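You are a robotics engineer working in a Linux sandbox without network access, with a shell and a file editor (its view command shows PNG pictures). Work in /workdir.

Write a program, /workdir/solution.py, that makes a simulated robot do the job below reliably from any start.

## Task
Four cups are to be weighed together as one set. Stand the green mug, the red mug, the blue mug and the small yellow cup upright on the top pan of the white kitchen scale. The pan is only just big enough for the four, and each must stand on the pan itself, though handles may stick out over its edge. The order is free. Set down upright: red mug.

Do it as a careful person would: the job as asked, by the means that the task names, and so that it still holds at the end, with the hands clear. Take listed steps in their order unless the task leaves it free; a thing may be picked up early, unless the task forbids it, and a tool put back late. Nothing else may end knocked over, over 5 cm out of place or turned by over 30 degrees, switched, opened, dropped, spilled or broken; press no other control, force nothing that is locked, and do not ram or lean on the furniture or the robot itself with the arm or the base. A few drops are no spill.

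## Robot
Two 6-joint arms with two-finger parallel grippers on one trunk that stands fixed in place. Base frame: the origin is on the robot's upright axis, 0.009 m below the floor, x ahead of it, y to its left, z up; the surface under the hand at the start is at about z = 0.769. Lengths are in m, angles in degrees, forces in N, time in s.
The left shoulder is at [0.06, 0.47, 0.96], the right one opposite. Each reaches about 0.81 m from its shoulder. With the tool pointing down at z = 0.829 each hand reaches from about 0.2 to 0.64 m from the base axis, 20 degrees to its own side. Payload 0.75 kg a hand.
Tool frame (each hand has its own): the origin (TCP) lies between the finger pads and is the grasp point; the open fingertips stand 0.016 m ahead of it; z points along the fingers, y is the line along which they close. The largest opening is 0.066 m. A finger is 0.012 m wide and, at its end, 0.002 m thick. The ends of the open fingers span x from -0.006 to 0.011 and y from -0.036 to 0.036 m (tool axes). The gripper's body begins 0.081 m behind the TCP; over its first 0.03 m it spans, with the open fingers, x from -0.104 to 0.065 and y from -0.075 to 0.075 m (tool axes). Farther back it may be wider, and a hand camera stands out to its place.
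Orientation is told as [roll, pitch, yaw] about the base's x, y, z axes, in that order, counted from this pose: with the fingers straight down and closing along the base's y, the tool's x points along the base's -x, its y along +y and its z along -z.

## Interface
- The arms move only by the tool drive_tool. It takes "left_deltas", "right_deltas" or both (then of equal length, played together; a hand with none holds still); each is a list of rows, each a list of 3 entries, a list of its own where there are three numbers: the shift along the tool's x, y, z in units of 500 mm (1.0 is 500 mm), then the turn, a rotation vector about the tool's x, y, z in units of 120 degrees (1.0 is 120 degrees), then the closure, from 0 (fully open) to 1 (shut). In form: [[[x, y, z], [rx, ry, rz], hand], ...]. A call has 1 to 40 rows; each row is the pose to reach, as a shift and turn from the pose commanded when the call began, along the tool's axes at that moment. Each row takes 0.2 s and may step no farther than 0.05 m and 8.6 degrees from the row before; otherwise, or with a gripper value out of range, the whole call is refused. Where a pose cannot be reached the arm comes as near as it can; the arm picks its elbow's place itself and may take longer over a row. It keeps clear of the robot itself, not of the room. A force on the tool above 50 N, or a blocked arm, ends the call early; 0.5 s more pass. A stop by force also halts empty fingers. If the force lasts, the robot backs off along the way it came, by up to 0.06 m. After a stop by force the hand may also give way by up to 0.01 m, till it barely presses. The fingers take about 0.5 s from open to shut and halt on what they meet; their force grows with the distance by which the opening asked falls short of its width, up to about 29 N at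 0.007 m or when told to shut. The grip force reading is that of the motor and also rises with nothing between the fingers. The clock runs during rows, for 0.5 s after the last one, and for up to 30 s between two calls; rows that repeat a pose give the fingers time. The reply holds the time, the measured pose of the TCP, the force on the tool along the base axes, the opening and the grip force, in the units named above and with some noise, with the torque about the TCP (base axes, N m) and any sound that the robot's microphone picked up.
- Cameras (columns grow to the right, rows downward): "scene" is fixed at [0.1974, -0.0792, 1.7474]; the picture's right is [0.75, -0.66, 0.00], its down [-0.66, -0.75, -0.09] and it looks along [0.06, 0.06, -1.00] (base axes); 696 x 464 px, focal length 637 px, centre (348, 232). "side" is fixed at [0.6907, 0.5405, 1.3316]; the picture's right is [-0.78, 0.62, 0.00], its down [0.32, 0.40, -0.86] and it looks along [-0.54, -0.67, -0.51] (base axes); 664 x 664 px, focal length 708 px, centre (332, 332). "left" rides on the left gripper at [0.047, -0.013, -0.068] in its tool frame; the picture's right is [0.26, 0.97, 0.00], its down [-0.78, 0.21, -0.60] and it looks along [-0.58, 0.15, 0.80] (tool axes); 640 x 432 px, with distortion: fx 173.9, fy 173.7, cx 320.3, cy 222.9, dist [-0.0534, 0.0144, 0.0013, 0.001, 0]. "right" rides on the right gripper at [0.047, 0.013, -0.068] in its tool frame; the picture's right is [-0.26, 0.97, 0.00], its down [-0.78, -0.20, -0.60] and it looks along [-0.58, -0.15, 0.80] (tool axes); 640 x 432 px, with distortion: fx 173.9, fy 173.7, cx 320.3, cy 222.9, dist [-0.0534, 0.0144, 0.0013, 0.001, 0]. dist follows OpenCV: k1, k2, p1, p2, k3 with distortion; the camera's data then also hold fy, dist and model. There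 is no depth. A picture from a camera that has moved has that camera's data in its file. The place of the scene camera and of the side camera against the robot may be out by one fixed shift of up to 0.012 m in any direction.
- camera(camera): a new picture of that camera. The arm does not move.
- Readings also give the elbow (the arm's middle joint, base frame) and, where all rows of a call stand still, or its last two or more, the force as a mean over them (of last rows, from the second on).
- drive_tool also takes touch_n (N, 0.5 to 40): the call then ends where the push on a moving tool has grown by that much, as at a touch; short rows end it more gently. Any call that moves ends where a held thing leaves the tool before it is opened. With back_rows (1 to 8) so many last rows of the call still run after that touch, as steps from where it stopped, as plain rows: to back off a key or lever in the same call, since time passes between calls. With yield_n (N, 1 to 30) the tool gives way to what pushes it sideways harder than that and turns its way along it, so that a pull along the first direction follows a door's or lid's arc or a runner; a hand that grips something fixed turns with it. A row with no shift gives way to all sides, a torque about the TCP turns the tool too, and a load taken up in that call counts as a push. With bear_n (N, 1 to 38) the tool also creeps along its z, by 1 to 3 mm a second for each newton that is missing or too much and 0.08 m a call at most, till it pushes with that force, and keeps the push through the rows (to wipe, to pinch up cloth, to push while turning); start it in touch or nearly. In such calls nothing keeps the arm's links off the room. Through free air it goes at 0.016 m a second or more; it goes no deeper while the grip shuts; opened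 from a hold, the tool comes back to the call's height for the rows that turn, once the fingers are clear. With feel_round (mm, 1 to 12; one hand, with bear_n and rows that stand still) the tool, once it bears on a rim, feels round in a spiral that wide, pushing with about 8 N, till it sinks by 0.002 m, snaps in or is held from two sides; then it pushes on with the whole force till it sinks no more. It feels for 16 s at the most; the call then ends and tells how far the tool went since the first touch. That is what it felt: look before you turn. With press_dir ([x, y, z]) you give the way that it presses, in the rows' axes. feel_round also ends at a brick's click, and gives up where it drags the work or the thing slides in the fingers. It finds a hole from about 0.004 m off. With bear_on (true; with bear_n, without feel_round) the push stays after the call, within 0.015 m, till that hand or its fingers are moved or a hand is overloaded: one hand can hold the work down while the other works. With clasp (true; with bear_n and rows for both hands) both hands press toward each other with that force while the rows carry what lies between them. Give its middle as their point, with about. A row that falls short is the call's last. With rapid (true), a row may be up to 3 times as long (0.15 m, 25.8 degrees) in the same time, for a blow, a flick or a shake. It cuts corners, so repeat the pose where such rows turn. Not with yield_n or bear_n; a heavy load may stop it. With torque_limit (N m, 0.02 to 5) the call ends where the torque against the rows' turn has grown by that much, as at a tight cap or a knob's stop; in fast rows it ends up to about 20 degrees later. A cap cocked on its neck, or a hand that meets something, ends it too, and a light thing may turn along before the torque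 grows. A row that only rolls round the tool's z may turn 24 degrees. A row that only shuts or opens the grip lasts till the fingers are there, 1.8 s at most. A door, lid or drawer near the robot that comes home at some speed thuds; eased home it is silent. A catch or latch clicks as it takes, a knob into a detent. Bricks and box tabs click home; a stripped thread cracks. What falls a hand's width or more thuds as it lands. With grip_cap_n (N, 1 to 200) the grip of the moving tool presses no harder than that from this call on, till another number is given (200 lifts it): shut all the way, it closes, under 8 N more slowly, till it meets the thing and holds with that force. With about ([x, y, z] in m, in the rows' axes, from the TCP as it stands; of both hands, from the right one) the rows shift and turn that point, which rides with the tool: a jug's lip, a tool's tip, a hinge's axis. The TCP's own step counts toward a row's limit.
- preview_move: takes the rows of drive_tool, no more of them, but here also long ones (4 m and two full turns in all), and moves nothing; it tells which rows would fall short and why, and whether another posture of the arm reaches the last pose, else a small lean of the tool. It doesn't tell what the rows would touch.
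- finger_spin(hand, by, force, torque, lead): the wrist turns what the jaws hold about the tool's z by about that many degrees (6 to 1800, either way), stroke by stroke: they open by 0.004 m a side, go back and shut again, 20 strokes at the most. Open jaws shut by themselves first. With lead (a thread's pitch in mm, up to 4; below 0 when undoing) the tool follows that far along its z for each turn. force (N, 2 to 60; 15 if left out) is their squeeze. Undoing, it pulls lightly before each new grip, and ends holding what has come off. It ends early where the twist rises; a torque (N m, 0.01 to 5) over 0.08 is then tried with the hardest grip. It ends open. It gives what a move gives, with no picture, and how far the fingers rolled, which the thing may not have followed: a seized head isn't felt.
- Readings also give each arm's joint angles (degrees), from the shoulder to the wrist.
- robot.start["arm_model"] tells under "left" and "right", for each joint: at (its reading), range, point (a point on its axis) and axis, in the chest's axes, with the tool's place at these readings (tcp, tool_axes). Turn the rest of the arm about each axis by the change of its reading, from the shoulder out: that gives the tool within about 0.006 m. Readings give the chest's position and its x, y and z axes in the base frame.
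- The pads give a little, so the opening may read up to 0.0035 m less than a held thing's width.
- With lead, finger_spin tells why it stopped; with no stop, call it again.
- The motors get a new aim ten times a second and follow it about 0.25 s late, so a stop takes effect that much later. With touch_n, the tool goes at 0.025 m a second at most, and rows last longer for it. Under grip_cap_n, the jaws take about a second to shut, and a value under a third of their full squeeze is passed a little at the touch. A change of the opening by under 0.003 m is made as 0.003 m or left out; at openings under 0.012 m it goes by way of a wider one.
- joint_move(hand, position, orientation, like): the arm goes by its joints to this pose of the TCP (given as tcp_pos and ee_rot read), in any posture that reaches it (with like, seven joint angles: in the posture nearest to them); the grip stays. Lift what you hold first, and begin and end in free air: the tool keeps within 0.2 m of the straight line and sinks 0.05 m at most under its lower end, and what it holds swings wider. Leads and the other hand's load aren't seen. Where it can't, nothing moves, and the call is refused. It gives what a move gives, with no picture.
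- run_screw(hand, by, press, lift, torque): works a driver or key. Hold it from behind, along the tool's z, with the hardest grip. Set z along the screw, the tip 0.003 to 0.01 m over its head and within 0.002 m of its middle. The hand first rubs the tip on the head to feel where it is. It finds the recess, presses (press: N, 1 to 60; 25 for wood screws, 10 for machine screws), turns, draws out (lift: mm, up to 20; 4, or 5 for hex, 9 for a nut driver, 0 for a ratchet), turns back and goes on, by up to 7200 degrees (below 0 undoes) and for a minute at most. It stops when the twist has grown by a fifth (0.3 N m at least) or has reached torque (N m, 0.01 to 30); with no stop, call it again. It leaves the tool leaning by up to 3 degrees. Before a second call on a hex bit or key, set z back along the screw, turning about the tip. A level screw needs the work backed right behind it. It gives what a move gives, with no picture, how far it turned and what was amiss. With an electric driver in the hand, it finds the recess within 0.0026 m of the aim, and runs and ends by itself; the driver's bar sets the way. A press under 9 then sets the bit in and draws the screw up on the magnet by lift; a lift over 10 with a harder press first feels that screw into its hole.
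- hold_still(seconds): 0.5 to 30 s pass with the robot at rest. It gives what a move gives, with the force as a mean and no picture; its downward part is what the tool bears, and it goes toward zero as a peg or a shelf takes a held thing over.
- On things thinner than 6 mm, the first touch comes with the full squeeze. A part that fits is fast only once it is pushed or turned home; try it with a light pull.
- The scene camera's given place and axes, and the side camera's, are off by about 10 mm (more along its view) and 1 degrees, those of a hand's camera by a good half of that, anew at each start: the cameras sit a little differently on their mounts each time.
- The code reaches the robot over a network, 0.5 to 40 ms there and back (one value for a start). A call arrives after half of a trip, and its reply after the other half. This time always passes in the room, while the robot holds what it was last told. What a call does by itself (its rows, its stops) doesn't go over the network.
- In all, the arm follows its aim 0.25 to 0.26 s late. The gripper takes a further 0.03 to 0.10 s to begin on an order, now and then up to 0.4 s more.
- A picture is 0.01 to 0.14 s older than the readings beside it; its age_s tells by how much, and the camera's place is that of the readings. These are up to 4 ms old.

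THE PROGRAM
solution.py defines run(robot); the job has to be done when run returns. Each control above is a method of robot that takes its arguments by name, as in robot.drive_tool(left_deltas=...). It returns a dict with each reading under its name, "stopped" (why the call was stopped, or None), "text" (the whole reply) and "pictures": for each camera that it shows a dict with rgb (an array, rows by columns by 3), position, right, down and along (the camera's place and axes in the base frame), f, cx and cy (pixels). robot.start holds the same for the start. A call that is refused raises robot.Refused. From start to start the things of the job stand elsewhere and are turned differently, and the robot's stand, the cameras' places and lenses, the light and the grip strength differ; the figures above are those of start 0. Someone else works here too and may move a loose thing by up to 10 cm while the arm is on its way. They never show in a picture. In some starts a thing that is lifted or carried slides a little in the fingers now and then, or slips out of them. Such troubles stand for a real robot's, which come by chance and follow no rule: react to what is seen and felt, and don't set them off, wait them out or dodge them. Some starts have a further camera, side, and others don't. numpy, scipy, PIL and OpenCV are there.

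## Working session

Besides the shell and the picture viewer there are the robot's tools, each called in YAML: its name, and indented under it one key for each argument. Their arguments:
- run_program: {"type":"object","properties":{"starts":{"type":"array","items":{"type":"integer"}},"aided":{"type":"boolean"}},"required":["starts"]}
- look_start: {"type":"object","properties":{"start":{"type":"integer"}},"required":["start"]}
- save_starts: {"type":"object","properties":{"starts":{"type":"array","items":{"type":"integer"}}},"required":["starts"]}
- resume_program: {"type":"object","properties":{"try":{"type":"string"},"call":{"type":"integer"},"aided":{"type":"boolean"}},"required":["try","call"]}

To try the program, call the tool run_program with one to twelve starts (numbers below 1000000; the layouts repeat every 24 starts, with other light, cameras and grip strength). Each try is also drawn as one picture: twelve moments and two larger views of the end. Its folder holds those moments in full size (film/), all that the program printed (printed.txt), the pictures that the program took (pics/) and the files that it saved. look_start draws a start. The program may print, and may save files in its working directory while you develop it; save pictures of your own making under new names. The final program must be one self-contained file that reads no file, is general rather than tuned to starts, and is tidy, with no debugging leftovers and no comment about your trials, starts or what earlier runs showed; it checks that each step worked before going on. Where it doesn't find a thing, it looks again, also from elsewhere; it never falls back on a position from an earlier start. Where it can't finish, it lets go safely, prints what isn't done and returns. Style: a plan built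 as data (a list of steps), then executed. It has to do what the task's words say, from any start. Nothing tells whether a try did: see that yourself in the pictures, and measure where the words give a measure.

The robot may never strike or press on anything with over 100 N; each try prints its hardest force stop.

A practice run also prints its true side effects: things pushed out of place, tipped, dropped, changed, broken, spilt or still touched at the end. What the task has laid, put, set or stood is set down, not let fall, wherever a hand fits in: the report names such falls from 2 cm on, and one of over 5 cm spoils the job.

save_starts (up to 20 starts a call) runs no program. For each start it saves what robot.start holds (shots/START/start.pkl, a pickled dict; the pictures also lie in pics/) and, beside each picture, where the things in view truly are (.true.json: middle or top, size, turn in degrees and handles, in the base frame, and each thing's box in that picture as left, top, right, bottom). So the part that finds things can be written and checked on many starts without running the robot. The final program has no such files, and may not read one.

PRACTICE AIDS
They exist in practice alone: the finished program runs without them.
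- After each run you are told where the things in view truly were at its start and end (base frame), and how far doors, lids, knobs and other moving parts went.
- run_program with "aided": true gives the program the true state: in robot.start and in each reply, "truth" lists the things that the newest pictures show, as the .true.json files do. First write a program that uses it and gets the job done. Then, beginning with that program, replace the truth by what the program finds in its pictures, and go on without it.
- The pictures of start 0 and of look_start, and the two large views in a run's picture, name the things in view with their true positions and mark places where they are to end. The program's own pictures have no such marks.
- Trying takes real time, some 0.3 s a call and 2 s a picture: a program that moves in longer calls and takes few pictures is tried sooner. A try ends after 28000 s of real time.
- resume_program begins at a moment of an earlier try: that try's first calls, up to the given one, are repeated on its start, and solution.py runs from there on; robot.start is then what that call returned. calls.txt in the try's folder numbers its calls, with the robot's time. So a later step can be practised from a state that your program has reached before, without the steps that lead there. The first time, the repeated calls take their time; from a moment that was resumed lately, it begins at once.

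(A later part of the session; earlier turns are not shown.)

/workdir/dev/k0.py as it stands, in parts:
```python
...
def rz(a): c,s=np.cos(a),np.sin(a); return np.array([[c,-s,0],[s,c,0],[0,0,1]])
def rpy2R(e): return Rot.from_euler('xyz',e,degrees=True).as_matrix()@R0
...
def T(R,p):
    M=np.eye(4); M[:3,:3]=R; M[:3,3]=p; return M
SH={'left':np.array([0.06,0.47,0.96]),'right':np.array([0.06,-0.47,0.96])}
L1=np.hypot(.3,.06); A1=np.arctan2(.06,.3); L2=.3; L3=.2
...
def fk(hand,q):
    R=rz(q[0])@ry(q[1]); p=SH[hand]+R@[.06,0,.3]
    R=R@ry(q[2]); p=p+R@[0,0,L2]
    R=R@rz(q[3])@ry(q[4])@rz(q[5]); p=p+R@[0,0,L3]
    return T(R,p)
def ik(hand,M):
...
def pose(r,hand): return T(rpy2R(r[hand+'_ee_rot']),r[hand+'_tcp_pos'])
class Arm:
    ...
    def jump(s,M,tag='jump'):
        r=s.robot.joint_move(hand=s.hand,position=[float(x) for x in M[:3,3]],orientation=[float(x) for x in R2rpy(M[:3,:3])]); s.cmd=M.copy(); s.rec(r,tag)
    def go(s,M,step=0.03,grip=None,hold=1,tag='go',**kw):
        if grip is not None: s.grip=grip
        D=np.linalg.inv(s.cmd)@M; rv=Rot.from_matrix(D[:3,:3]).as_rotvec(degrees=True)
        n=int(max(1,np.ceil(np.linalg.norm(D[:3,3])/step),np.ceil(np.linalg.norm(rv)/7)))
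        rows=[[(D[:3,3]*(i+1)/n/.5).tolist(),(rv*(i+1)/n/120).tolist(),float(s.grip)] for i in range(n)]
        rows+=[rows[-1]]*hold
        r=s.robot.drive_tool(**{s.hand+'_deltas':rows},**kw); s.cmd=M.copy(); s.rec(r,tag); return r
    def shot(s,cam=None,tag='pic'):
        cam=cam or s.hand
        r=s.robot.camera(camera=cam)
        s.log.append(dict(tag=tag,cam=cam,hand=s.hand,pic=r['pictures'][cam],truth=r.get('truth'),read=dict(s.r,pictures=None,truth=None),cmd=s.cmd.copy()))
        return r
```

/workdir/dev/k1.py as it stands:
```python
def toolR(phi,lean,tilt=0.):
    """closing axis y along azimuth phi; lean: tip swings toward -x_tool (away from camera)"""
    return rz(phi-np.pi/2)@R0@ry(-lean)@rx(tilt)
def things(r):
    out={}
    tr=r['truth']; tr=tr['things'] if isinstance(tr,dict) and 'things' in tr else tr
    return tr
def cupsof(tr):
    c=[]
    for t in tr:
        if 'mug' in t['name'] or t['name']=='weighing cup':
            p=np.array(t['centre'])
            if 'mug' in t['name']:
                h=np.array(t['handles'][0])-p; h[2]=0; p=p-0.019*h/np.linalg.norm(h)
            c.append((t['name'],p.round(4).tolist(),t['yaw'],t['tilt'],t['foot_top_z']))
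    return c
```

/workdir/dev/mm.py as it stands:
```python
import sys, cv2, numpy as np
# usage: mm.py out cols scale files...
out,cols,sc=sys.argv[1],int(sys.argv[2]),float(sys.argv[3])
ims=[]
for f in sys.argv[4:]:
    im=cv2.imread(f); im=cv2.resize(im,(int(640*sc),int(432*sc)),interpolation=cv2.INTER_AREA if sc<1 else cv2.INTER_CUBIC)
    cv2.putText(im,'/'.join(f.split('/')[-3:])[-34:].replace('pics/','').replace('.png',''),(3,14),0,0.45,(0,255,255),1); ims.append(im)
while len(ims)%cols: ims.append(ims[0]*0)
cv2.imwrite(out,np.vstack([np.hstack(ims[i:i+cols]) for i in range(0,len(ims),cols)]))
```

View /workdir/dev/p.png

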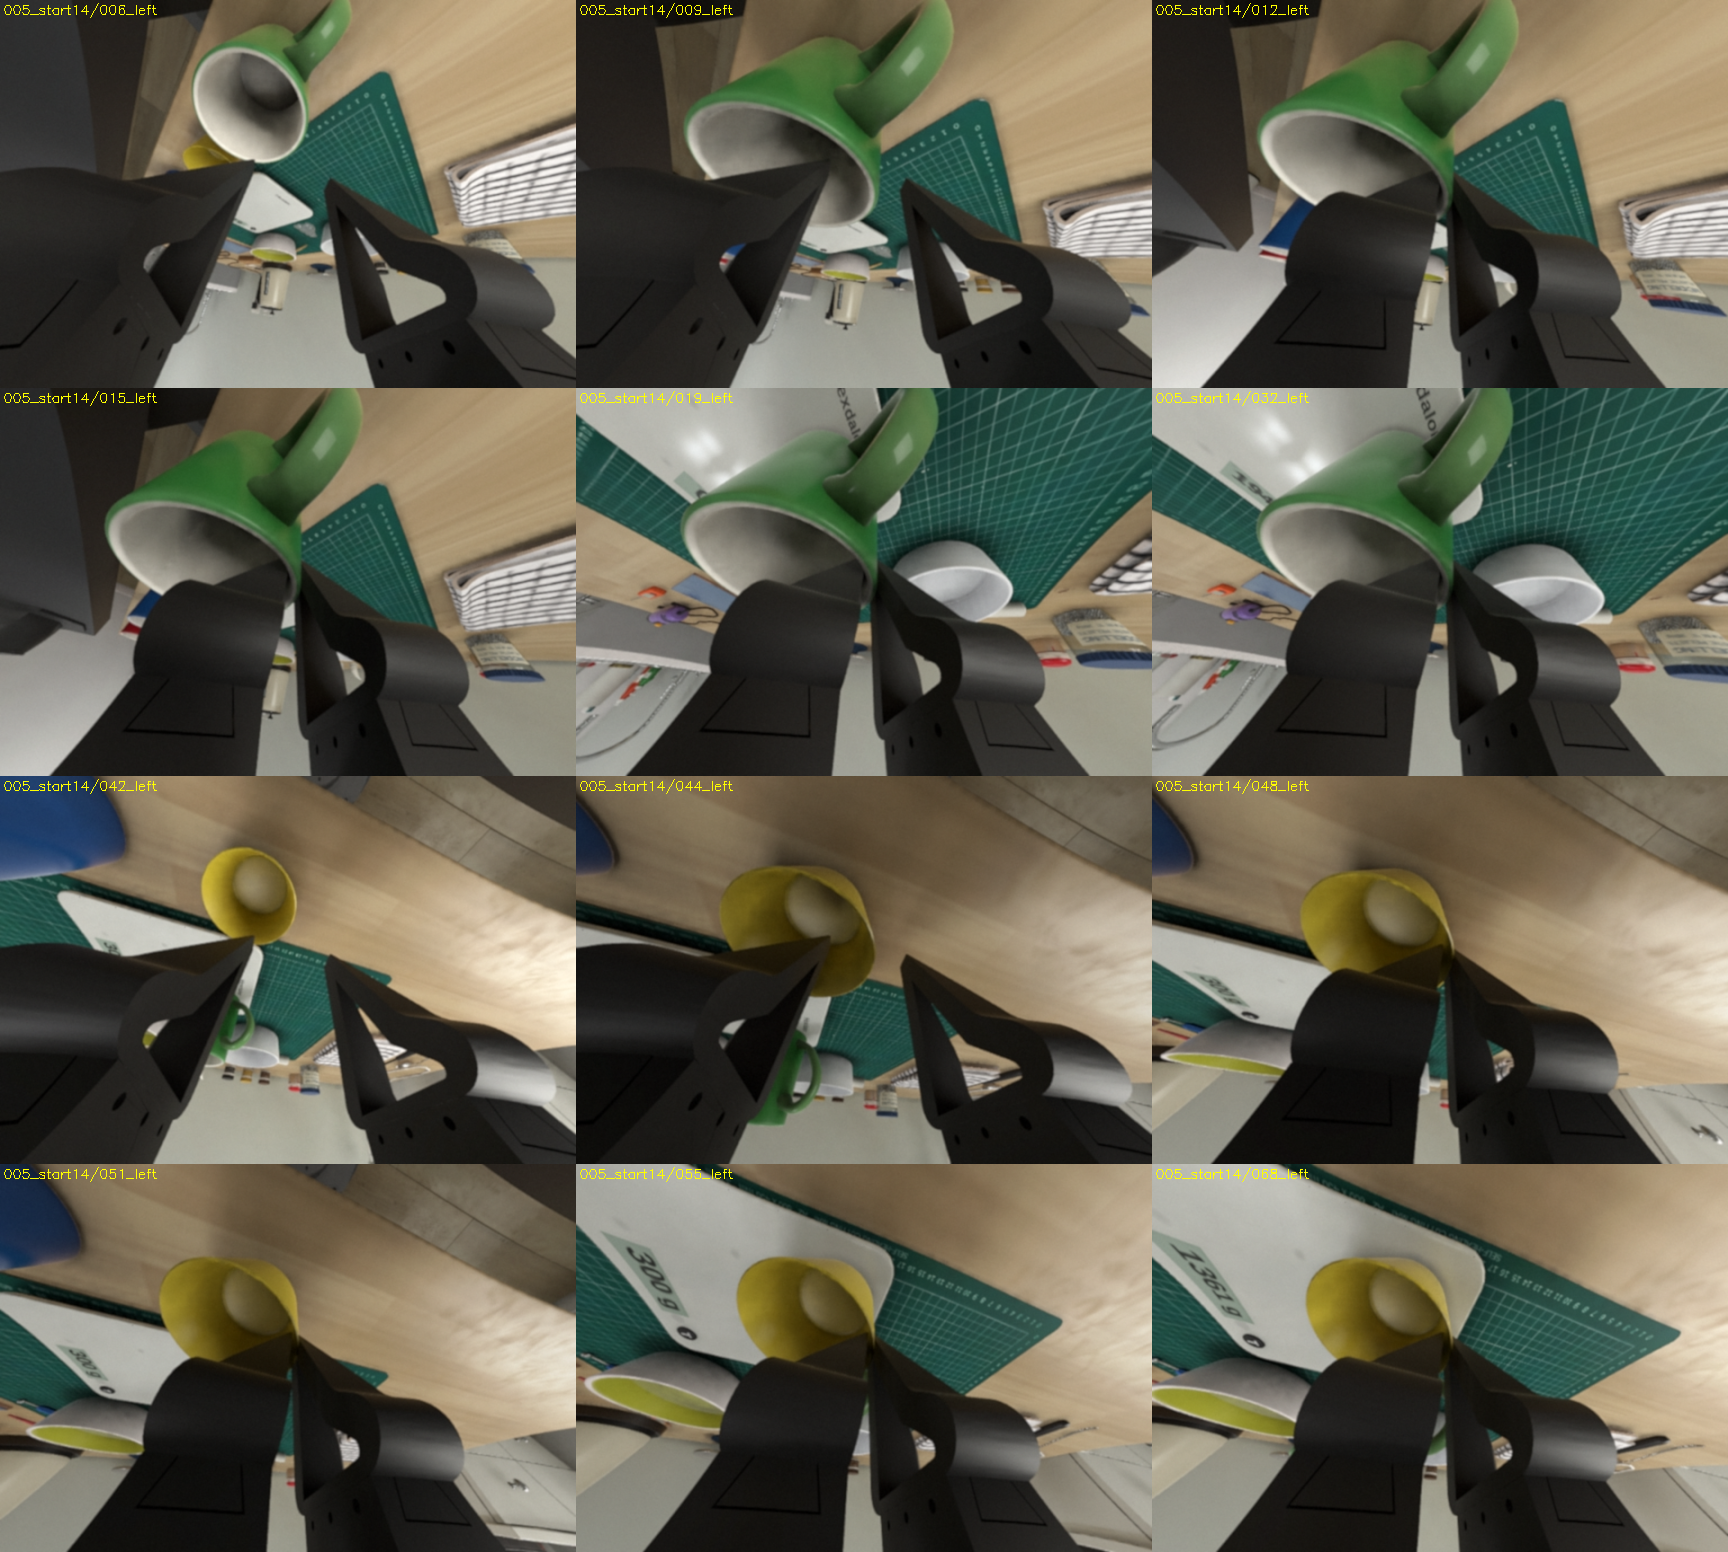

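```bash
cd /workdir; python3 - <<'E'
import cv2, numpy as np
P='runs/005_start14/pics/'
a=[cv2.imread(P+f) for f in ['031_side.png','035_side.png','038_side.png']]
a=np.hstack([cv2.resize(x,(450,450)) for x in a])
b=[cv2.imread(P+f) for f in ['032_left.png','034_left.png','037_left.png']]
b=np.hstack([cv2.resize(x,(450,304)) for x in b])
cv2.imwrite('dev/p.png',np.vstack([a,b]))
E
```

```text
(no output)
```

View /workdir/dev/p.png

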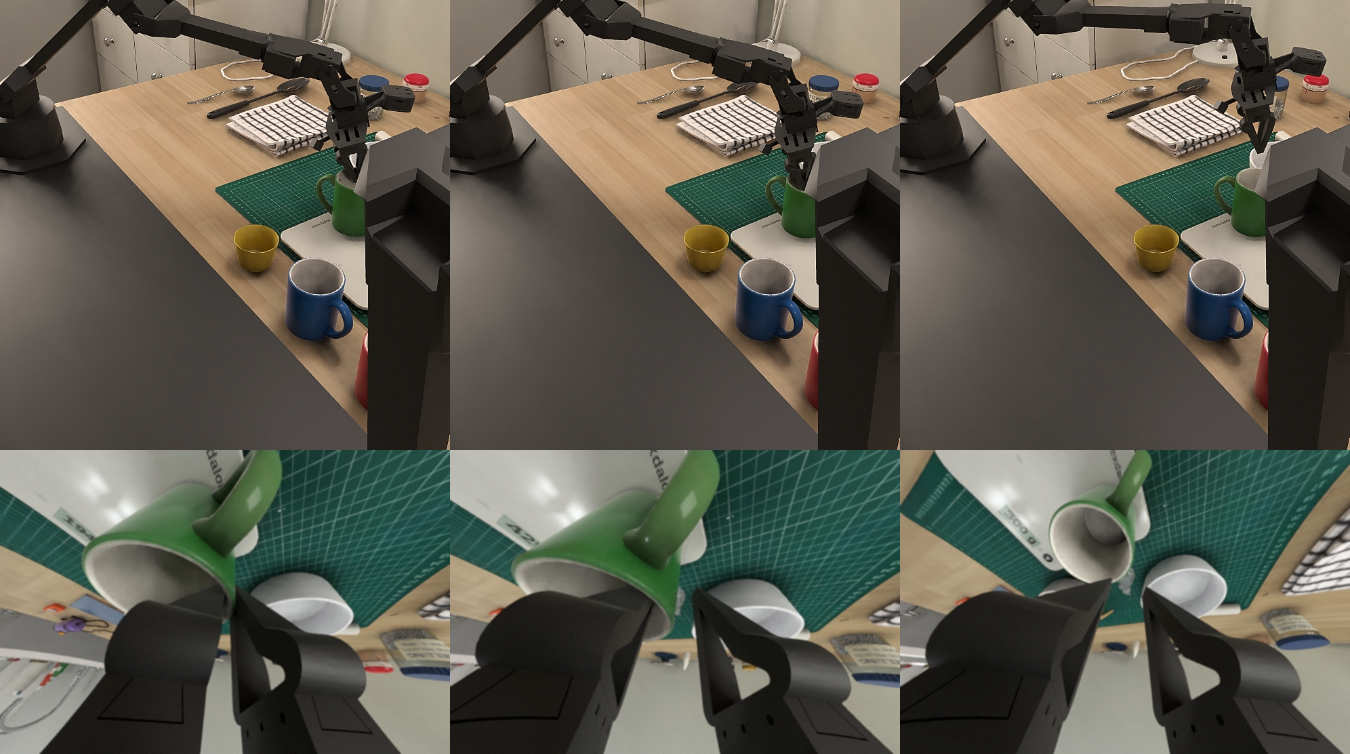

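```bash
cd /workdir; python3 dev/mm.py dev/p.png 5 0.55 $(for s in 2 3 4 5 6 8 9 10 11 12 13 15 16 17 18 20 23 26 27 28 29 30 32 33 34; do echo shots/$s/pics/000_right.png; done)
```

```text
(no output)
```

View /workdir/dev/p.png

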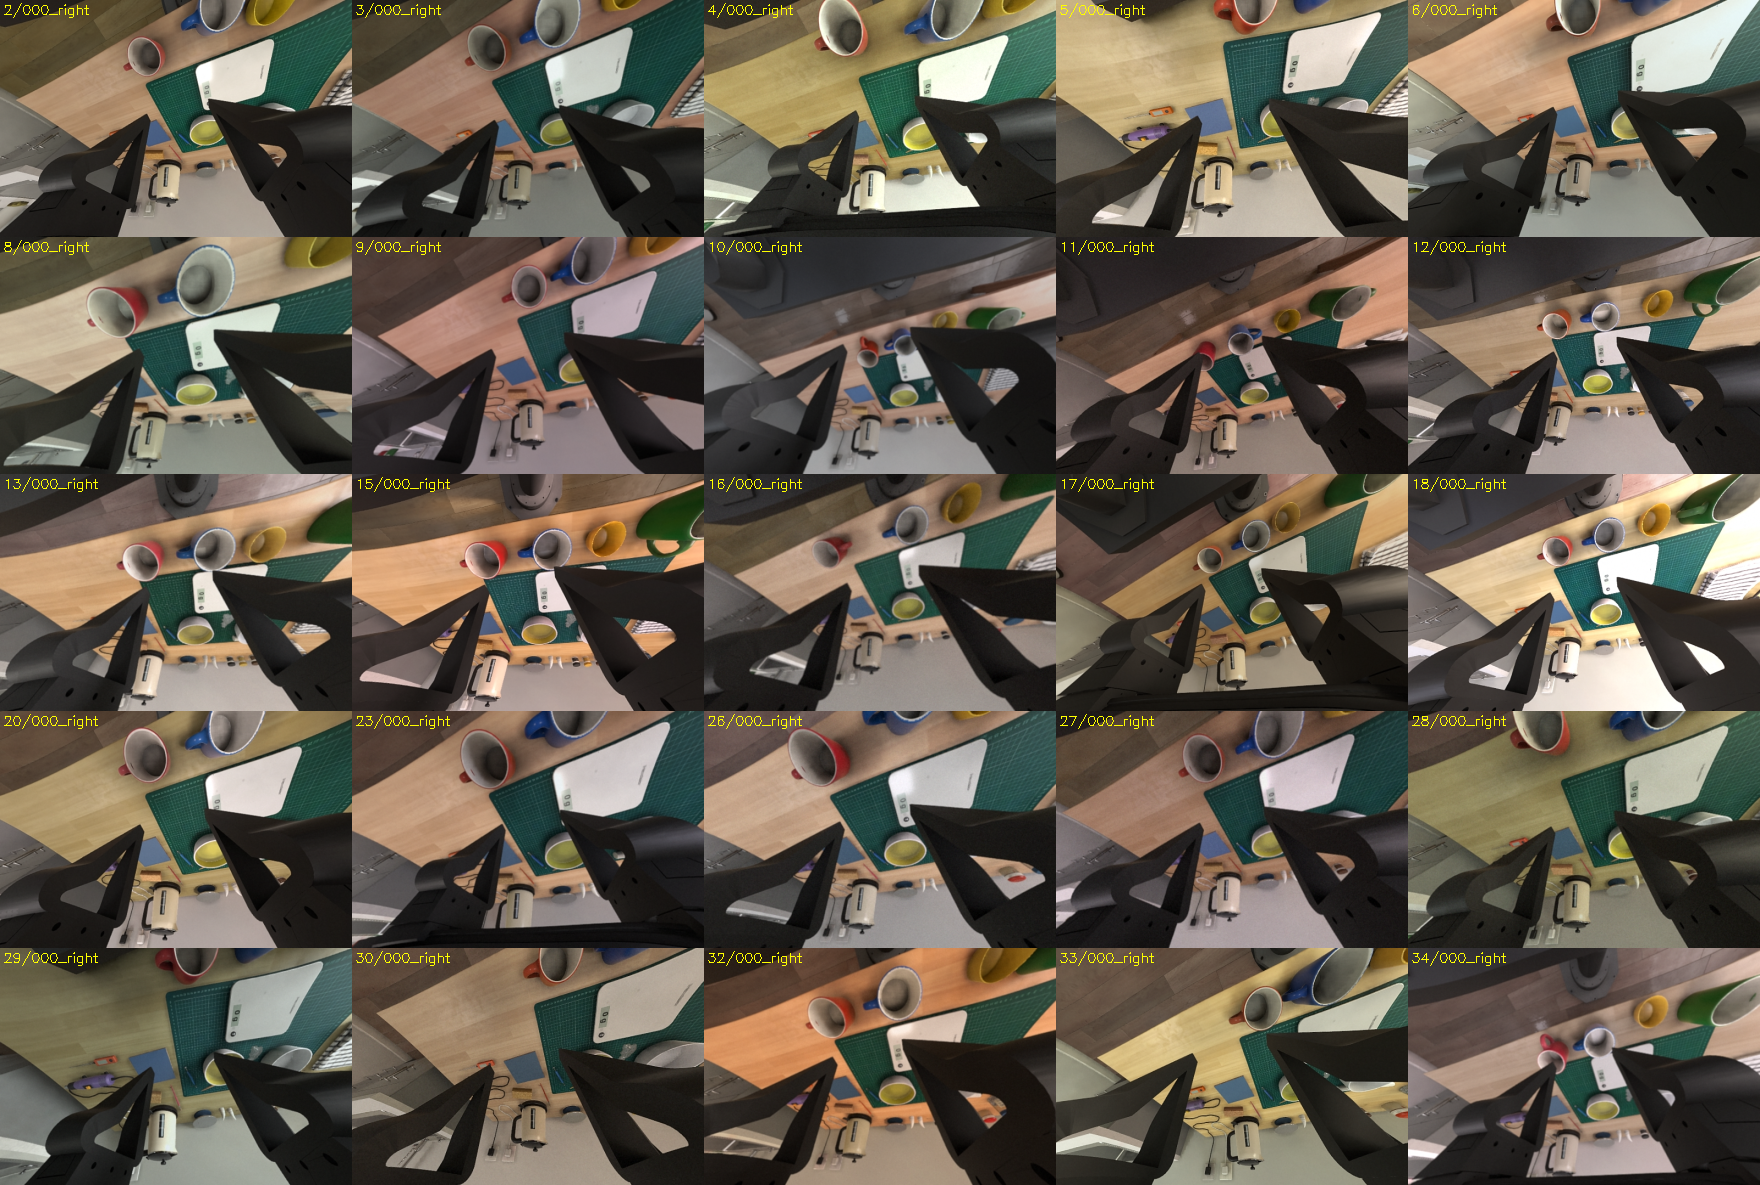

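```bash
cd /workdir; cat > dev/a3.py <<'E'
import sys; sys.path.insert(0,'/workdir/dev')
from k0 import *
np.set_printoptions(linewidth=200,precision=4,suppress=True)
for s in range(0,40,4):
    d=pickle.load(open(f'/workdir/shots/{s}/start.pkl','rb'))
    for h in ['right']:
        p=d['pictures'][h]; M=pose(d,h)
        print(s,M[:3,:3].T@(p['position']-M[:3,3]),M[:3,:3].T@p['along'],p['f'],p['cx'],p['cy'],p['dist'],p['rgb'].shape, 'dist' in d['pictures']['scene'], d['pictures']['side']['position'],d['pictures']['side']['f'])
E
python3 dev/a3.py
cat > dev/v0.py <<'E'
import numpy as np, cv2, pickle, json, glob
from scipy.spatial.transform import Rotation as Rot
from scipy.optimize import least_squares
from k0 import *
np.set_printoptions(linewidth=200,precision=4,suppress=True)
class Cam:
    def __init__(s,p):
        R=np.array([p['right'],p['down'],p['along']]).T; u,_,v=np.linalg.svd(R)
        s.R=u@v; s.p=np.array(p['position'],float); s.f=np.array([p['f'],p.get('fy',p['f'])]); s.c=np.array([p['cx'],p['cy']])-.5; s.d=np.array(p.get('dist',[0]*5)); s.im=p['rgb'].astype(np.float32)
    def proj(s,P,e=np.zeros(6)):
        R=Rot.from_rotvec(e[3:]).as_matrix()@s.R
        q=(P-s.p-e[:3])@R; z=np.maximum(q[...,2],1e-3); x=q[...,0]/z; y=q[...,1]/z
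        r2=np.minimum(x*x+y*y,9); k1,k2,p1,p2,k3=s.d; k=1+r2*(k1+r2*(k2+r2*k3))
        return np.stack([x*k+2*p1*x*y+p2*(r2+2*x*x),y*k+p1*(r2+2*y*y)+2*p2*x*y],-1)*s.f+s.c
    def ray(s,uv):
        K=np.array([[s.f[0],0,s.c[0]],[0,s.f[1],s.c[1]],[0,0,1]])
        xy=cv2.undistortPointsIter(np.array(uv,float).reshape(-1,1,2),K,s.d.astype(float),None,None,(3,100,1e-9))[:,0]
        return np.c_[xy,np.ones(len(xy))]
    def samp(s,uv,im=None):
        uv=uv.astype(np.float32); return cv2.remap(s.im if im is None else im,uv[...,0],uv[...,1],cv2.INTER_CUBIC)
def rrect(a,b,r,step):
    P=[];N=[]
    for k,(sx,sy) in enumerate([(1,1),(-1,1),(-1,-1),(1,-1)]):
        c=np.array([sx*(a-r),sy*(b-r)])
        for t in k*np.pi/2+np.arange(0,np.pi/2,step/r):
            n=np.array([np.cos(t),np.sin(t)]); P.append(c+r*n); N.append(n)
        n=np.array([np.cos((k+1)*np.pi/2),np.sin((k+1)*np.pi/2)]); L=2*((a if k%2==0 else b)-r); t=np.array([-n[1],n[0]])
        for u in np.arange(0,L,step): P.append(c+r*n+u*t); N.append(n)
    return np.c_[P,np.zeros(len(P))],np.c_[N,np.zeros(len(P))]
def truth(s):
    th={}
    for f in glob.glob(f'/workdir/shots/{s}/pics/*.true.json'):
        for t in json.load(open(f))['things']: th[(t['name'],tuple(t.get('centre',t.get('top'))))]=t
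    return list(th.values())
def fitscale(cam,sc,e=None,thick=0.004,r=0.018,it=(25,12,6,3,2)):
    e=np.zeros(6) if e is None else e
    P,N=rrect(.085,.11,r,.003); R=rz(np.radians(sc['yaw'])); P=P@R.T+[sc['centre'][0],sc['centre'][1],sc['foot_top_z'][1]]; N=N@R.T
    P=P-np.outer(((cam.p-P)*N).sum(1)>0,[0,0,thick])
    Tn=np.cross([0,0,1],N); g=cam.im.min(2)
    for rng in it:
        uv=cam.proj(P,e); t=cam.proj(P+1e-4*Tn,e)-uv; n=np.c_[-t[:,1],t[:,0]]; n/=np.linalg.norm(n,axis=1)[:,None]
        n*=np.sign(((cam.proj(P+1e-4*N,e)-uv)*n).sum(1))[:,None]
        o=np.arange(-rng-1,rng+1.01,.25); pr=cam.samp(uv[:,None]+o[:,None]*n[:,None],g)
        d=pr[:,:-8]-pr[:,8:]; k=d.argmax(1); ok=d.max(1)>25; tg=uv+o[4:-4][k][:,None]*n
        f=lambda x: np.r_[((cam.proj(P[ok],x)-tg[ok])*n[ok]).sum(1),x[:3]/.03,x[3:]/.08]
        sol=least_squares(f,e,loss='cauchy',f_scale=rng/6,x_scale=.01); e=sol.x
    return e,np.median(abs(sol.fun)),ok.mean()
E
cat > dev/a4.py <<'E'
import sys; sys.path.insert(0,'/workdir/dev')
from v0 import *
log=pickle.load(open('/workdir/runs/004_start0/log.pkl','rb'))
sc=[t for t in truth(0) if t['name']=='kitchen scale'][0]
pics=[e for e in log if 'pic' in e]
for k,e in enumerate(pics):
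    c=Cam(e['pic']); x,m,ok=fitscale(c,sc); print(k,e['cam'],x[:3]*1000,np.degrees(x[3:]).round(1),round(m,2),round(ok,2))
    if k==2:
        gy,gx=np.mgrid[-.33:.33:.0005,-.13:.38:.0005]
        P=np.stack([gx,-gy,gx*0],-1)@rz(np.radians(sc['yaw'])).T+[*sc['centre'][:2],.772]
        a=c.samp(c.proj(P,x))
E
python3 dev/a4.py
```

```text
0 [ 0.0475  0.0132 -0.0674] [-0.5772 -0.1525  0.8023] 173.9 320.3 222.9 [-0.0534  0.0144  0.0013  0.001   0.    ] (432, 640, 3) False [0.6907 0.5405 1.3316] 708.1
4 [ 0.0476  0.0133 -0.0672] [-0.5768 -0.1537  0.8023] 173.9 320.3 222.9 [-0.0534  0.0144  0.0013  0.001   0.    ] (432, 640, 3) False [ 0.9091 -0.0282  1.465 ] 772.1
8 [ 0.0471  0.0133 -0.0674] [-0.5778 -0.1529  0.8017] 173.9 320.3 222.9 [-0.0534  0.0144  0.0013  0.001   0.    ] (432, 640, 3) False [0.7918 0.3669 1.3776] 773.7
12 [ 0.0472  0.0131 -0.0673] [-0.5768 -0.1527  0.8024] 173.9 320.3 222.9 [-0.0534  0.0144  0.0013  0.001   0.    ] (432, 640, 3) False [-0.184   0.4298  1.3863] 798.3
16 [ 0.0474  0.0136 -0.0672] [-0.578  -0.1527  0.8016] 173.9 320.3 222.9 [-0.0534  0.0144  0.0013  0.001   0.    ] (432, 640, 3) False [0.8689 0.7948 1.4882] 912.2
20 [ 0.0473  0.0134 -0.0673] [-0.5769 -0.1547  0.802 ] 173.9 320.3 222.9 [-0.0534  0.0144  0.0013  0.001   0.    ] (432, 640, 3) False [ 0.7394 -0.2432  1.5092] 778.8
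24 [ 0.0473  0.0133 -0.0674] [-0.577  -0.1526  0.8024] 173.9 320.3 222.9 [-0.0534  0.0144  0.0013  0.001   0.    ] (432, 640, 3) False [0.9696 0.2132 1.3434] 747.8
28 [ 0.0474  0.0134 -0.0675] [-0.5762 -0.154   0.8026] 173.9 320.3 222.9 [-0.0534  0.0144  0.0013  0.001   0.    ] (432, 640, 3) False [ 0.8764 -0.0065  1.5004] 768.2
32 [ 0.0473  0.0132 -0.0674] [-0.5778 -0.1522  0.8019] 173.9 320.3 222.9 [-0.0534  0.0144  0.0013  0.001   0.    ] (432, 640, 3) False [0.3248 0.6601 1.3265] 752.3
36 [ 0.0474  0.013  -0.0674] [-0.5767 -0.1518  0.8027] 173.9 320.3 222.9 [-0.0534  0.0144  0.0013  0.001   0.    ] (432, 640, 3) False [ 0.9058 -0.1126  1.372 ] 758.7
0 left [  3.5709  -1.4377 -11.713 ] [ 3.5 -1.6  1.7] 0.21 0.85
1 left [  4.5226  -0.5085 -10.772 ] [ 3.3 -1.7  1.9] 0.02 0.85
2 left [ 8.7023 -3.7464 -7.7427] [ 2.6 -2.2  0. ] 0.18 1.0
3 left [  4.9052   3.4856 -11.2969] [ 2.8 -1.1  1.8] 0.02 0.6
4 left [ 3.2546 -5.4449 -5.44  ] [ 3.1 -2.4  0.1] 0.02 0.83
5 left [ -0.4553  -1.7694 -16.4808] [ 3.4 -3.3 -0.3] 0.02 0.74
6 left [  0.7594  -2.8344 -14.7532] [ 3.  -3.4 -0.4] 0.02 0.82
7 left [ 8.5232 -4.4299 -6.86  ] [ 3.  -1.8  0.1] 0.03 0.48
8 left [  5.0904   1.6357 -11.7175] [ 3.5 -1.9  1.8] 0.2 0.79
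9 left [  3.0922  -5.044  -12.2704] [ 3.5 -1.7 -0.3] 0.19 0.9
10 left [  3.0565  -4.5984 -13.0294] [ 3.2 -2.2  1.2] 0.04 1.0
11 scene [-9.7245  8.1296 11.2548] [-0.3 -1.2  0.1] 0.02 1.0
12 side [13.8269 13.7613  3.3284] [ 0.7  0.3 -0.3] 0.21 1.0
```

```bash
cd /workdir; cat > dev/a4.py <<'E'
import sys; sys.path.insert(0,'/workdir/dev')
from v0 import *
log=pickle.load(open('/workdir/runs/004_start0/log.pkl','rb'))
sc=[t for t in truth(0) if t['name']=='kitchen scale'][0]
pics=[e for e in log if 'pic' in e]
out=[]
for k in [0,10]:
    c=Cam(pics[k]['pic']); x,m,ok=fitscale(c,sc)
    gy,gx=np.mgrid[.2:-.13:-.0005,.35:-.33:-.0005]
    P=np.stack([gy,gx,gx*0],-1)@rz(np.radians(sc['yaw'])).T+[*sc['centre'][:2],.772]
    out.append(c.samp(c.proj(P,x)))
cv2.imwrite('/workdir/dev/p.png',np.clip(np.vstack(out)*1.4,0,255)[:,:,::-1])
for s in range(24):
    tr=truth(s); m=[t for t in tr if t['name']=='cutting mat']; sc=[t for t in tr if t['name']=='kitchen scale']
    if m and sc: print(s,(rz(-np.radians(sc[0]['yaw']))@(np.array(m[0]['centre'])-sc[0]['centre'])).round(3),m[0]['yaw']-sc[0]['yaw'],end='; ')
E
python3 dev/a4.py
```

```text
0 [ 0.134  0.01  -0.01 ] -90.0; 2 [ 0.135  0.01  -0.011] -90.0; 3 [ 0.135  0.011 -0.011] -90.0; 4 [ 0.135  0.011 -0.011] -90.0; 5 [ 0.136  0.011 -0.011] -90.0; 6 [ 0.134  0.01  -0.01 ] -90.0; 8 [ 0.135  0.01  -0.01 ] -90.0; 9 [ 0.134  0.011 -0.011] -90.0; 11 [ 0.135  0.01  -0.01 ] -90.0; 12 [ 0.135  0.01  -0.011] -90.0; 13 [ 0.135  0.009 -0.011] -90.0; 14 [ 0.135  0.01  -0.011] -90.0; 15 [ 0.136  0.01  -0.011] -90.0; 16 [ 0.136  0.01  -0.011] -90.0; 17 [ 0.135  0.01  -0.011] -90.0; 18 [ 0.135  0.009 -0.011] -90.0; 20 [ 0.135  0.009 -0.011] -90.0; 23 [ 0.134  0.009 -0.011] -90.0; [ WARN:0@0.565] global loadsave.cpp:1063 imwrite_ Unsupported depth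 image for selected encoder is fallbacked to CV_8U.
```

View /workdir/dev/p.png

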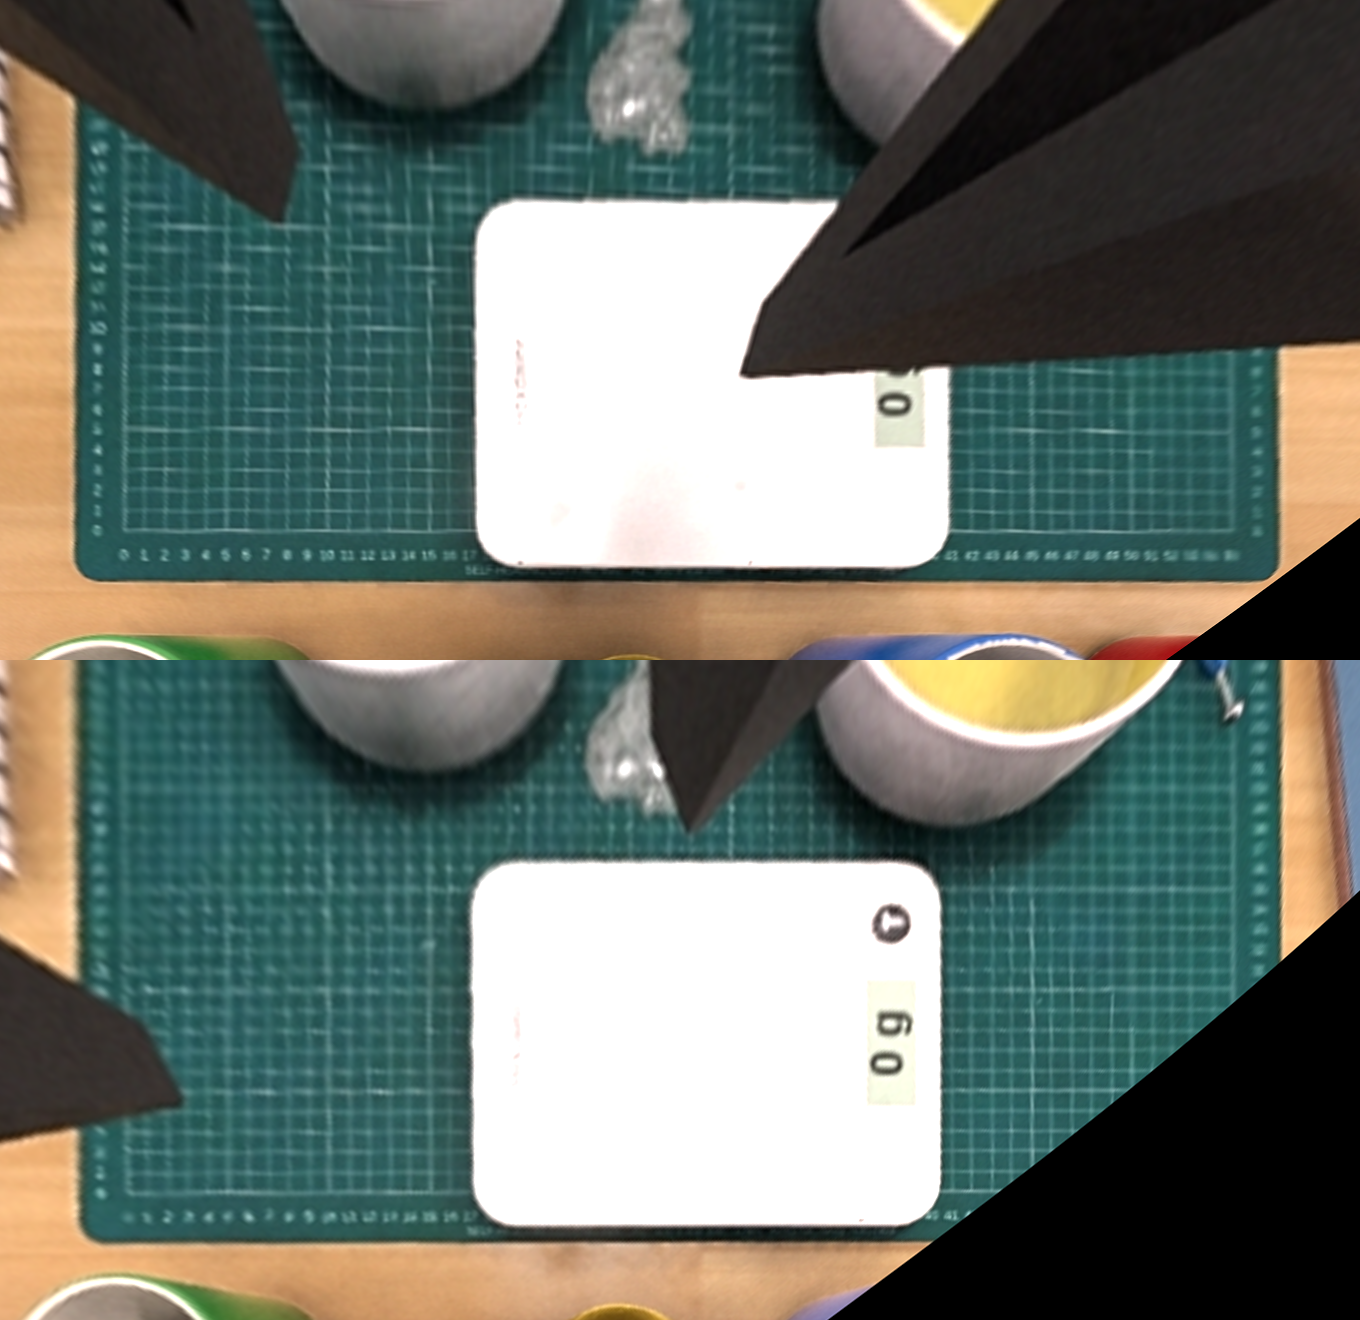

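```bash
cd /workdir; cat > dev/e3.py <<'E'
def run(robot):
    log=[]; D=np.radians; rng=np.random.default_rng(int(robot.start['left_tcp_pos'][0]*1e4))
    A={h:Arm(robot,h,log) for h in ['left','right']}
    for h,sg in [('left',1),('right',-1)]:
        A[h].jump(T(rpy2R([0,0,0]),[0.3,0.55*sg,1.1]))
    for h,sg in [('left',1),('right',-1)]:
        a=A[h]
        a.jump(T(rpy2R([0,-25,-20*sg]),[0.42,0.3*sg,1.08]))
        for g in [0,1/3,2/3,1,0]:
            a.go(a.cmd,grip=g,hold=3)
            if len(log)<12 or g>0 or True: a.shot(tag='finger')
        for k in range(7):
            while True:
                p=np.array([rng.uniform(.25,.55),sg*rng.uniform(-.1,.3),rng.uniform(.93,.96)])
                az=np.arctan2(p[1]-SH[h][1],p[0]-SH[h][0])
                M=T(toolR(az+np.pi/2+rng.uniform(-1.2,1.2),D(rng.uniform(0,20))),p); q=ik(h,M)
                if q[2]>D(35): break
            a.jump(M)
            for i in range(8):
                q=q+D([1.5,4,2.5,2,2,2])*rng.choice([-1,1],6)*rng.uniform(.7,1.2,6)*(1 if i else -1)
                if i%2==0: q0=ik(h,M); q=q0+np.clip(q-q0,-D(4),D(2))
                if fk(h,q)[2,3]<0.91: q[1]-=D(5)
                a.go(fk(h,q),step=0.02,tag='rand')
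                if i in(3,7): a.shot(tag='rand')
        a.jump(T(rpy2R([0,0,0]),[0.3,0.55*sg,1.1]))
    pickle.dump(log,open('log.pkl','wb'))
E
cat dev/k0.py dev/k1.py dev/e3.py > solution.py
```

```text
(no output)
```

run_program:
  starts: [4,12,17]

```text
start 4: the program ran to its end; ended at 182 s after 180 calls; force stops 0; side effects: none; picture: runs/006_start4/film.png
truly, at the start (base frame, m): weighing cup middle [0.283, 0.016, 0.787], turned -89.0 degrees; kitchen scale pan top [0.439, -0.032, 0.783], turned 1.0 degrees; rinsing mug middle [0.286, -0.142, 0.809], turned -89.0 degrees; mug middle [0.263, -0.334, 0.809], turned -88.0 degrees; mug middle [0.262, 0.163, 0.809], turned -87.0 degrees; kitchen scale tare button middle [0.496, -0.135, 0.784], slid to -0.0 (shut 0.0, open 0.002); kitchen scale middle [0.439, -0.05, 0.774], turned 1.0 degrees; green bowl middle [0.617, -0.166, 0.795], turned -89.0 degrees; ceramic tile middle [0.598, -0.437, 0.765], turned -84.0 degrees; ball-ended modelling tool middle [0.674, -0.285, 0.769], turned 19.0 degrees; cutting mat middle [0.574, -0.037, 0.763], turned -89.0 degrees; plastic lump middle [0.599, -0.018, 0.77]; thermometer button middle [0.526, -0.582, 0.778], slid to -0.0 (shut 0.0, open 0.002); probe thermometer middle [0.528, -0.668, 0.77], turned -89.0 degrees; white bowl middle [0.64, 0.089, 0.795], turned -89.0 degrees; wooden modelling stick middle [0.736, -0.164, 0.769], turned -65.0 degrees
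truly, at the end (base frame, m): weighing cup middle [0.283, 0.016, 0.787], turned -89.0 degrees; kitchen scale pan top [0.439, -0.032, 0.783], turned 1.0 degrees; rinsing mug middle [0.286, -0.142, 0.809], turned -89.0 degrees; mug middle [0.263, -0.334, 0.809], turned -88.0 degrees; mug middle [0.262, 0.163, 0.809], turned -87.0 degrees; thermometer button middle [0.526, -0.582, 0.778], slid to -0.0 (shut 0.0, open 0.002); probe thermometer middle [0.528, -0.668, 0.77], turned -89.0 degrees; spoon middle [0.574, 0.608, 0.771], turned -8.0 degrees; heat gun middle [0.604, -0.709, 0.791], turned 91.0 degrees
truly, parts that move: kitchen scale tare button slides from 0 (shut) to 2 (open) mm: -0 at the start, -0 to -0 on the way, -0 at the end; thermometer button slides from 0 (shut) to 2 (open) mm: -0 at the start, -0 to -0 on the way, -0 at the end; heat gun switch slides from 0 (shut) to 10 (open) mm: 0 at the start, 0 to 0 on the way, 0 at the end

start 12: the program ran to its end; ended at 184 s after 180 calls; force stops 0; side effects: none; picture: runs/006_start12/film.png
truly, at the start (base frame, m): weighing cup middle [0.297, 0.11, 0.791], turned 176.0 degrees; kitchen scale pan top [0.451, 0.017, 0.787], turned -3.0 degrees; rinsing mug middle [0.29, -0.08, 0.813], turned -93.0 degrees; mug middle [0.282, -0.23, 0.813], turned -93.0 degrees; mug middle [0.303, 0.246, 0.813], turned -3.0 degrees; kitchen scale middle [0.45, -0.001, 0.778], turned -3.0 degrees; white bowl middle [0.661, 0.123, 0.799], turned -93.0 degrees; cutting mat middle [0.585, 0.002, 0.767], turned -93.0 degrees; plastic lump middle [0.612, 0.02, 0.774]; kitchen scale tare button middle [0.5, -0.09, 0.788], slid to -0.0 (shut 0.0, open 0.002); checked tea towel middle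 [0.66, 0.422, 0.777], its own corners [[0.551, 0.512, 0.769], [0.548, 0.502, 0.775], [0.542, 0.496, 0.78], [0.562, 0.514, 0.784]], 26% lying open; green bowl middle [0.618, -0.13, 0.799], turned -93.0 degrees; plastic roller middle [0.771, 0.157, 0.782], turned -102.0 degrees
truly, at the end (base frame, m): weighing cup middle [0.297, 0.11, 0.791], turned 176.0 degrees; kitchen scale pan top [0.451, 0.017, 0.787], turned -3.0 degrees; rinsing mug middle [0.29, -0.08, 0.813], turned -93.0 degrees; mug middle [0.282, -0.23, 0.813], turned -93.0 degrees; mug middle [0.303, 0.246, 0.813], turned -3.0 degrees; thermometer button middle [0.496, -0.538, 0.782], slid to -0.0 (shut 0.0, open 0.002); probe thermometer middle [0.491, -0.624, 0.774], turned -93.0 degrees; heat gun switch middle [0.565, -0.658, 0.828], slid to 0.0 (shut 0.0, open 0.01); heat gun middle [0.564, -0.67, 0.795], turned 87.0 degrees
truly, parts that move: kitchen scale tare button slides from 0 (shut) to 2 (open) mm: -0 at the start, -0 to -0 on the way, -0 at the end; thermometer button slides from 0 (shut) to 2 (open) mm: -0 at the start, -0 to -0 on the way, -0 at the end; heat gun switch slides from 0 (shut) to 10 (open) mm: 0 at the start, 0 to 0 on the way, 0 at the end

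start 17: the program ran to its end; ended at 175 s after 180 calls; force stops 0; side effects: none; picture: runs/006_start17/film.png
truly, at the start (base frame, m): weighing cup middle [0.303, -0.054, 0.785], turned -175.0 degrees; kitchen scale pan top [0.461, -0.07, 0.781], turned 3.0 degrees; rinsing mug middle [0.313, -0.185, 0.807], turned -87.0 degrees; mug middle [0.321, -0.334, 0.807], turned -87.0 degrees; mug middle [0.294, 0.141, 0.807], turned 93.0 degrees; kitchen scale middle [0.462, -0.088, 0.772], turned 3.0 degrees; kitchen scale tare button middle [0.522, -0.171, 0.782], slid to -0.0 (shut 0.0, open 0.002); cutting mat middle [0.596, -0.071, 0.761], turned -87.0 degrees; white bowl middle [0.659, 0.058, 0.793], turned -87.0 degrees; plastic lump middle [0.621, -0.05, 0.768]; green bowl middle [0.644, -0.198, 0.793], turned -87.0 degrees
truly, at the end (base frame, m): weighing cup middle [0.303, -0.054, 0.785], turned -175.0 degrees; kitchen scale pan top [0.461, -0.07, 0.781], turned 3.0 degrees; rinsing mug middle [0.313, -0.185, 0.807], turned -87.0 degrees; mug middle [0.321, -0.334, 0.807], turned -87.0 degrees; mug middle [0.294, 0.141, 0.807], turned 93.0 degrees; probe thermometer middle [0.572, -0.703, 0.768], turned -87.0 degrees; spoon middle [0.575, 0.574, 0.769], turned -6.0 degrees
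truly, parts that move: kitchen scale tare button slides from 0 (shut) to 2 (open) mm: -0 at the start, -0 to -0 on the way, -0 at the end; thermometer button slides from 0 (shut) to 2 (open) mm: -0 at the start, -0 to -0 on the way, -0 at the end
```

```bash
cd /workdir; cat > dev/a5.py <<'E'
import sys; sys.path.insert(0,'/workdir/dev')
from k0 import *
np.set_printoptions(linewidth=200,precision=2,suppress=True)
def levers(h,q):
    # horizontal reach of elbow, wrist, tcp in arm plane
    e=L1*np.sin(q[1]+A1); w=e+L2*np.sin(q[1]+q[2]); M=fk(h,q); t=(M[:2,3]-SH[h][:2])@[np.cos(q[0]),np.sin(q[0])]
    return e,w,t
for s in [4,12,17]:
    log=pickle.load(open(f'/workdir/runs/006_start{s}/log.pkl','rb'))
    for h in ['left','right']:
        L=[e for e in log if e['hand']==h and 'pic' not in e]
        rows=[]
        for a,b in zip(L,L[1:]):
            if b['tag']!='rand' or any('reach' in k for k in b): continue
            q=ik(h,pose(b,h)); dq=np.degrees(q-ik(h,pose(a,h))); er=np.degrees(q-ik(h,b['cmd']))
            rows.append((dq,er,levers(h,q)))
        dq,er,lv=[np.array(x) for x in zip(*rows)]
        out=f'{s} {h} n={len(rows)} '
        for j in range(6):
            for sg in [1,-1]:
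                m=dq[:,j]*sg>0.5
                out+=f'| j{j}{"+" if sg>0 else "-"} {er[m,j].mean():.2f}±{er[m,j].std():.2f} '
        print(out)
        for sg in [1,-1]:
            m=dq[:,1]*sg>0.5; X=np.c_[np.ones(m.sum()),lv[m,1]]; c,*_=np.linalg.lstsq(X,er[m,1],rcond=None); print('    sh',sg,c,(X@c-er[m,1]).std().round(2),end='')
        print()
E
python3 dev/a5.py; ls runs/006_start17/pics/*.png | head -12 | tr '\n' ' '
```

```text
4 left n=56 | j0+ -0.16±0.09 | j0- 0.16±0.10 | j1+ 0.27±0.23 | j1- 2.57±0.26 | j2+ 0.04±0.28 | j2- 0.72±0.32 | j3+ -0.15±0.14 | j3- 0.23±0.12 | j4+ -0.19±0.22 | j4- 0.21±0.28 | j5+ -0.20±0.17 | j5- 0.17±0.17 
    sh 1 [-0.78  2.16] 0.21    sh -1 [0.05 5.25] 0.18
4 right n=56 | j0+ -0.13±0.15 | j0- 0.15±0.09 | j1+ 0.24±0.25 | j1- 2.47±0.30 | j2+ 0.16±0.55 | j2- 0.86±0.41 | j3+ -0.20±0.16 | j3- 0.06±0.16 | j4+ -0.25±0.32 | j4- 0.20±0.30 | j5+ -0.15±0.18 | j5- 0.17±0.16 
    sh 1 [ 0.44 -0.4 ] 0.25    sh -1 [0.75 3.45] 0.27
12 left n=56 | j0+ -0.13±0.08 | j0- 0.16±0.09 | j1+ 0.27±0.15 | j1- 2.42±0.29 | j2+ 0.13±0.43 | j2- 0.82±0.41 | j3+ -0.11±0.17 | j3- 0.20±0.14 | j4+ -0.16±0.26 | j4- 0.16±0.28 | j5+ -0.19±0.15 | j5- 0.20±0.20 
    sh 1 [0.04 0.5 ] 0.15    sh -1 [-0.13  5.54] 0.17
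12 right n=56 | j0+ -0.17±0.10 | j0- 0.18±0.11 | j1+ 0.22±0.24 | j1- 2.13±0.44 | j2+ -0.05±0.31 | j2- 0.77±0.31 | j3+ -0.12±0.17 | j3- 0.15±0.12 | j4+ -0.19±0.23 | j4- 0.25±0.20 | j5+ -0.11±0.18 | j5- 0.14±0.17 
    sh 1 [-0.56  1.81] 0.18    sh -1 [0.07 5.03] 0.18
17 left n=56 | j0+ -0.18±0.09 | j0- 0.14±0.09 | j1+ 0.21±0.24 | j1- 2.52±0.43 | j2+ 0.02±0.32 | j2- 0.78±0.38 | j3+ -0.21±0.14 | j3- 0.16±0.16 | j4+ -0.24±0.27 | j4- 0.24±0.18 | j5+ -0.22±0.11 | j5- 0.17±0.20 
    sh 1 [-0.71  1.94] 0.2    sh -1 [0.24 4.87] 0.23
17 right n=56 | j0+ -0.15±0.11 | j0- 0.11±0.11 | j1+ 0.21±0.15 | j1- 2.41±0.39 | j2+ -0.07±0.21 | j2- 0.62±0.20 | j3+ -0.18±0.17 | j3- 0.16±0.13 | j4+ -0.11±0.17 | j4- 0.23±0.18 | j5+ -0.21±0.21 | j5- 0.14±0.16 
    sh 1 [-0.57  1.81] 0.09    sh -1 [-0.1   5.92] 0.11
runs/006_start17/pics/000_left.png runs/006_start17/pics/000_right.png runs/006_start17/pics/000_scene.png runs/006_start17/pics/000_side.png runs/006_start17/pics/006_left.png runs/006_start17/pics/008_left.png runs/006_start17/pics/010_left.png runs/006_start17/pics/013_left.png runs/006_start17/pics/015_left.png runs/006_start17/pics/022_left.png runs/006_start17/pics/028_left.png runs/006_start17/pics/035_left.png 
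```

```bash
cd /workdir; python3 - <<'E'
import pickle, cv2, numpy as np
out=[]
for s,h in [(17,'left'),(12,'right')]:
    log=pickle.load(open(f'runs/006_start{s}/log.pkl','rb'))
    P=[e for e in log if e['tag']=='finger' and e['hand']==h]
    print([e['read'][h+'_opening'] for e in P])
    row=[]
    for k in [0,2,3]:
        im=(255*(P[k]['pic']['rgb'][140:,:,::-1]/255.)**0.55).astype(np.uint8).copy()
        for x in range(0,640,50): cv2.line(im,(x,0),(x,6),(0,0,255)); cv2.putText(im,str(x),(x,16),0,.35,(0,0,255))
        for y in range(150,432,50): cv2.line(im,(0,y-140),(6,y-140),(0,0,255)); cv2.putText(im,str(y),(6,y-137),0,.35,(0,0,255))
        row.append(im)
    out.append(np.vstack(row))
cv2.imwrite('dev/p.png',cv2.resize(np.hstack(out),None,fx=1.35,fy=1.35,interpolation=cv2.INTER_CUBIC))
E
```

```text
[0.0661, 0.0439, 0.022, 0.0, 0.0659]
[0.0659, 0.044, 0.0219, 0.0, 0.0656]
```

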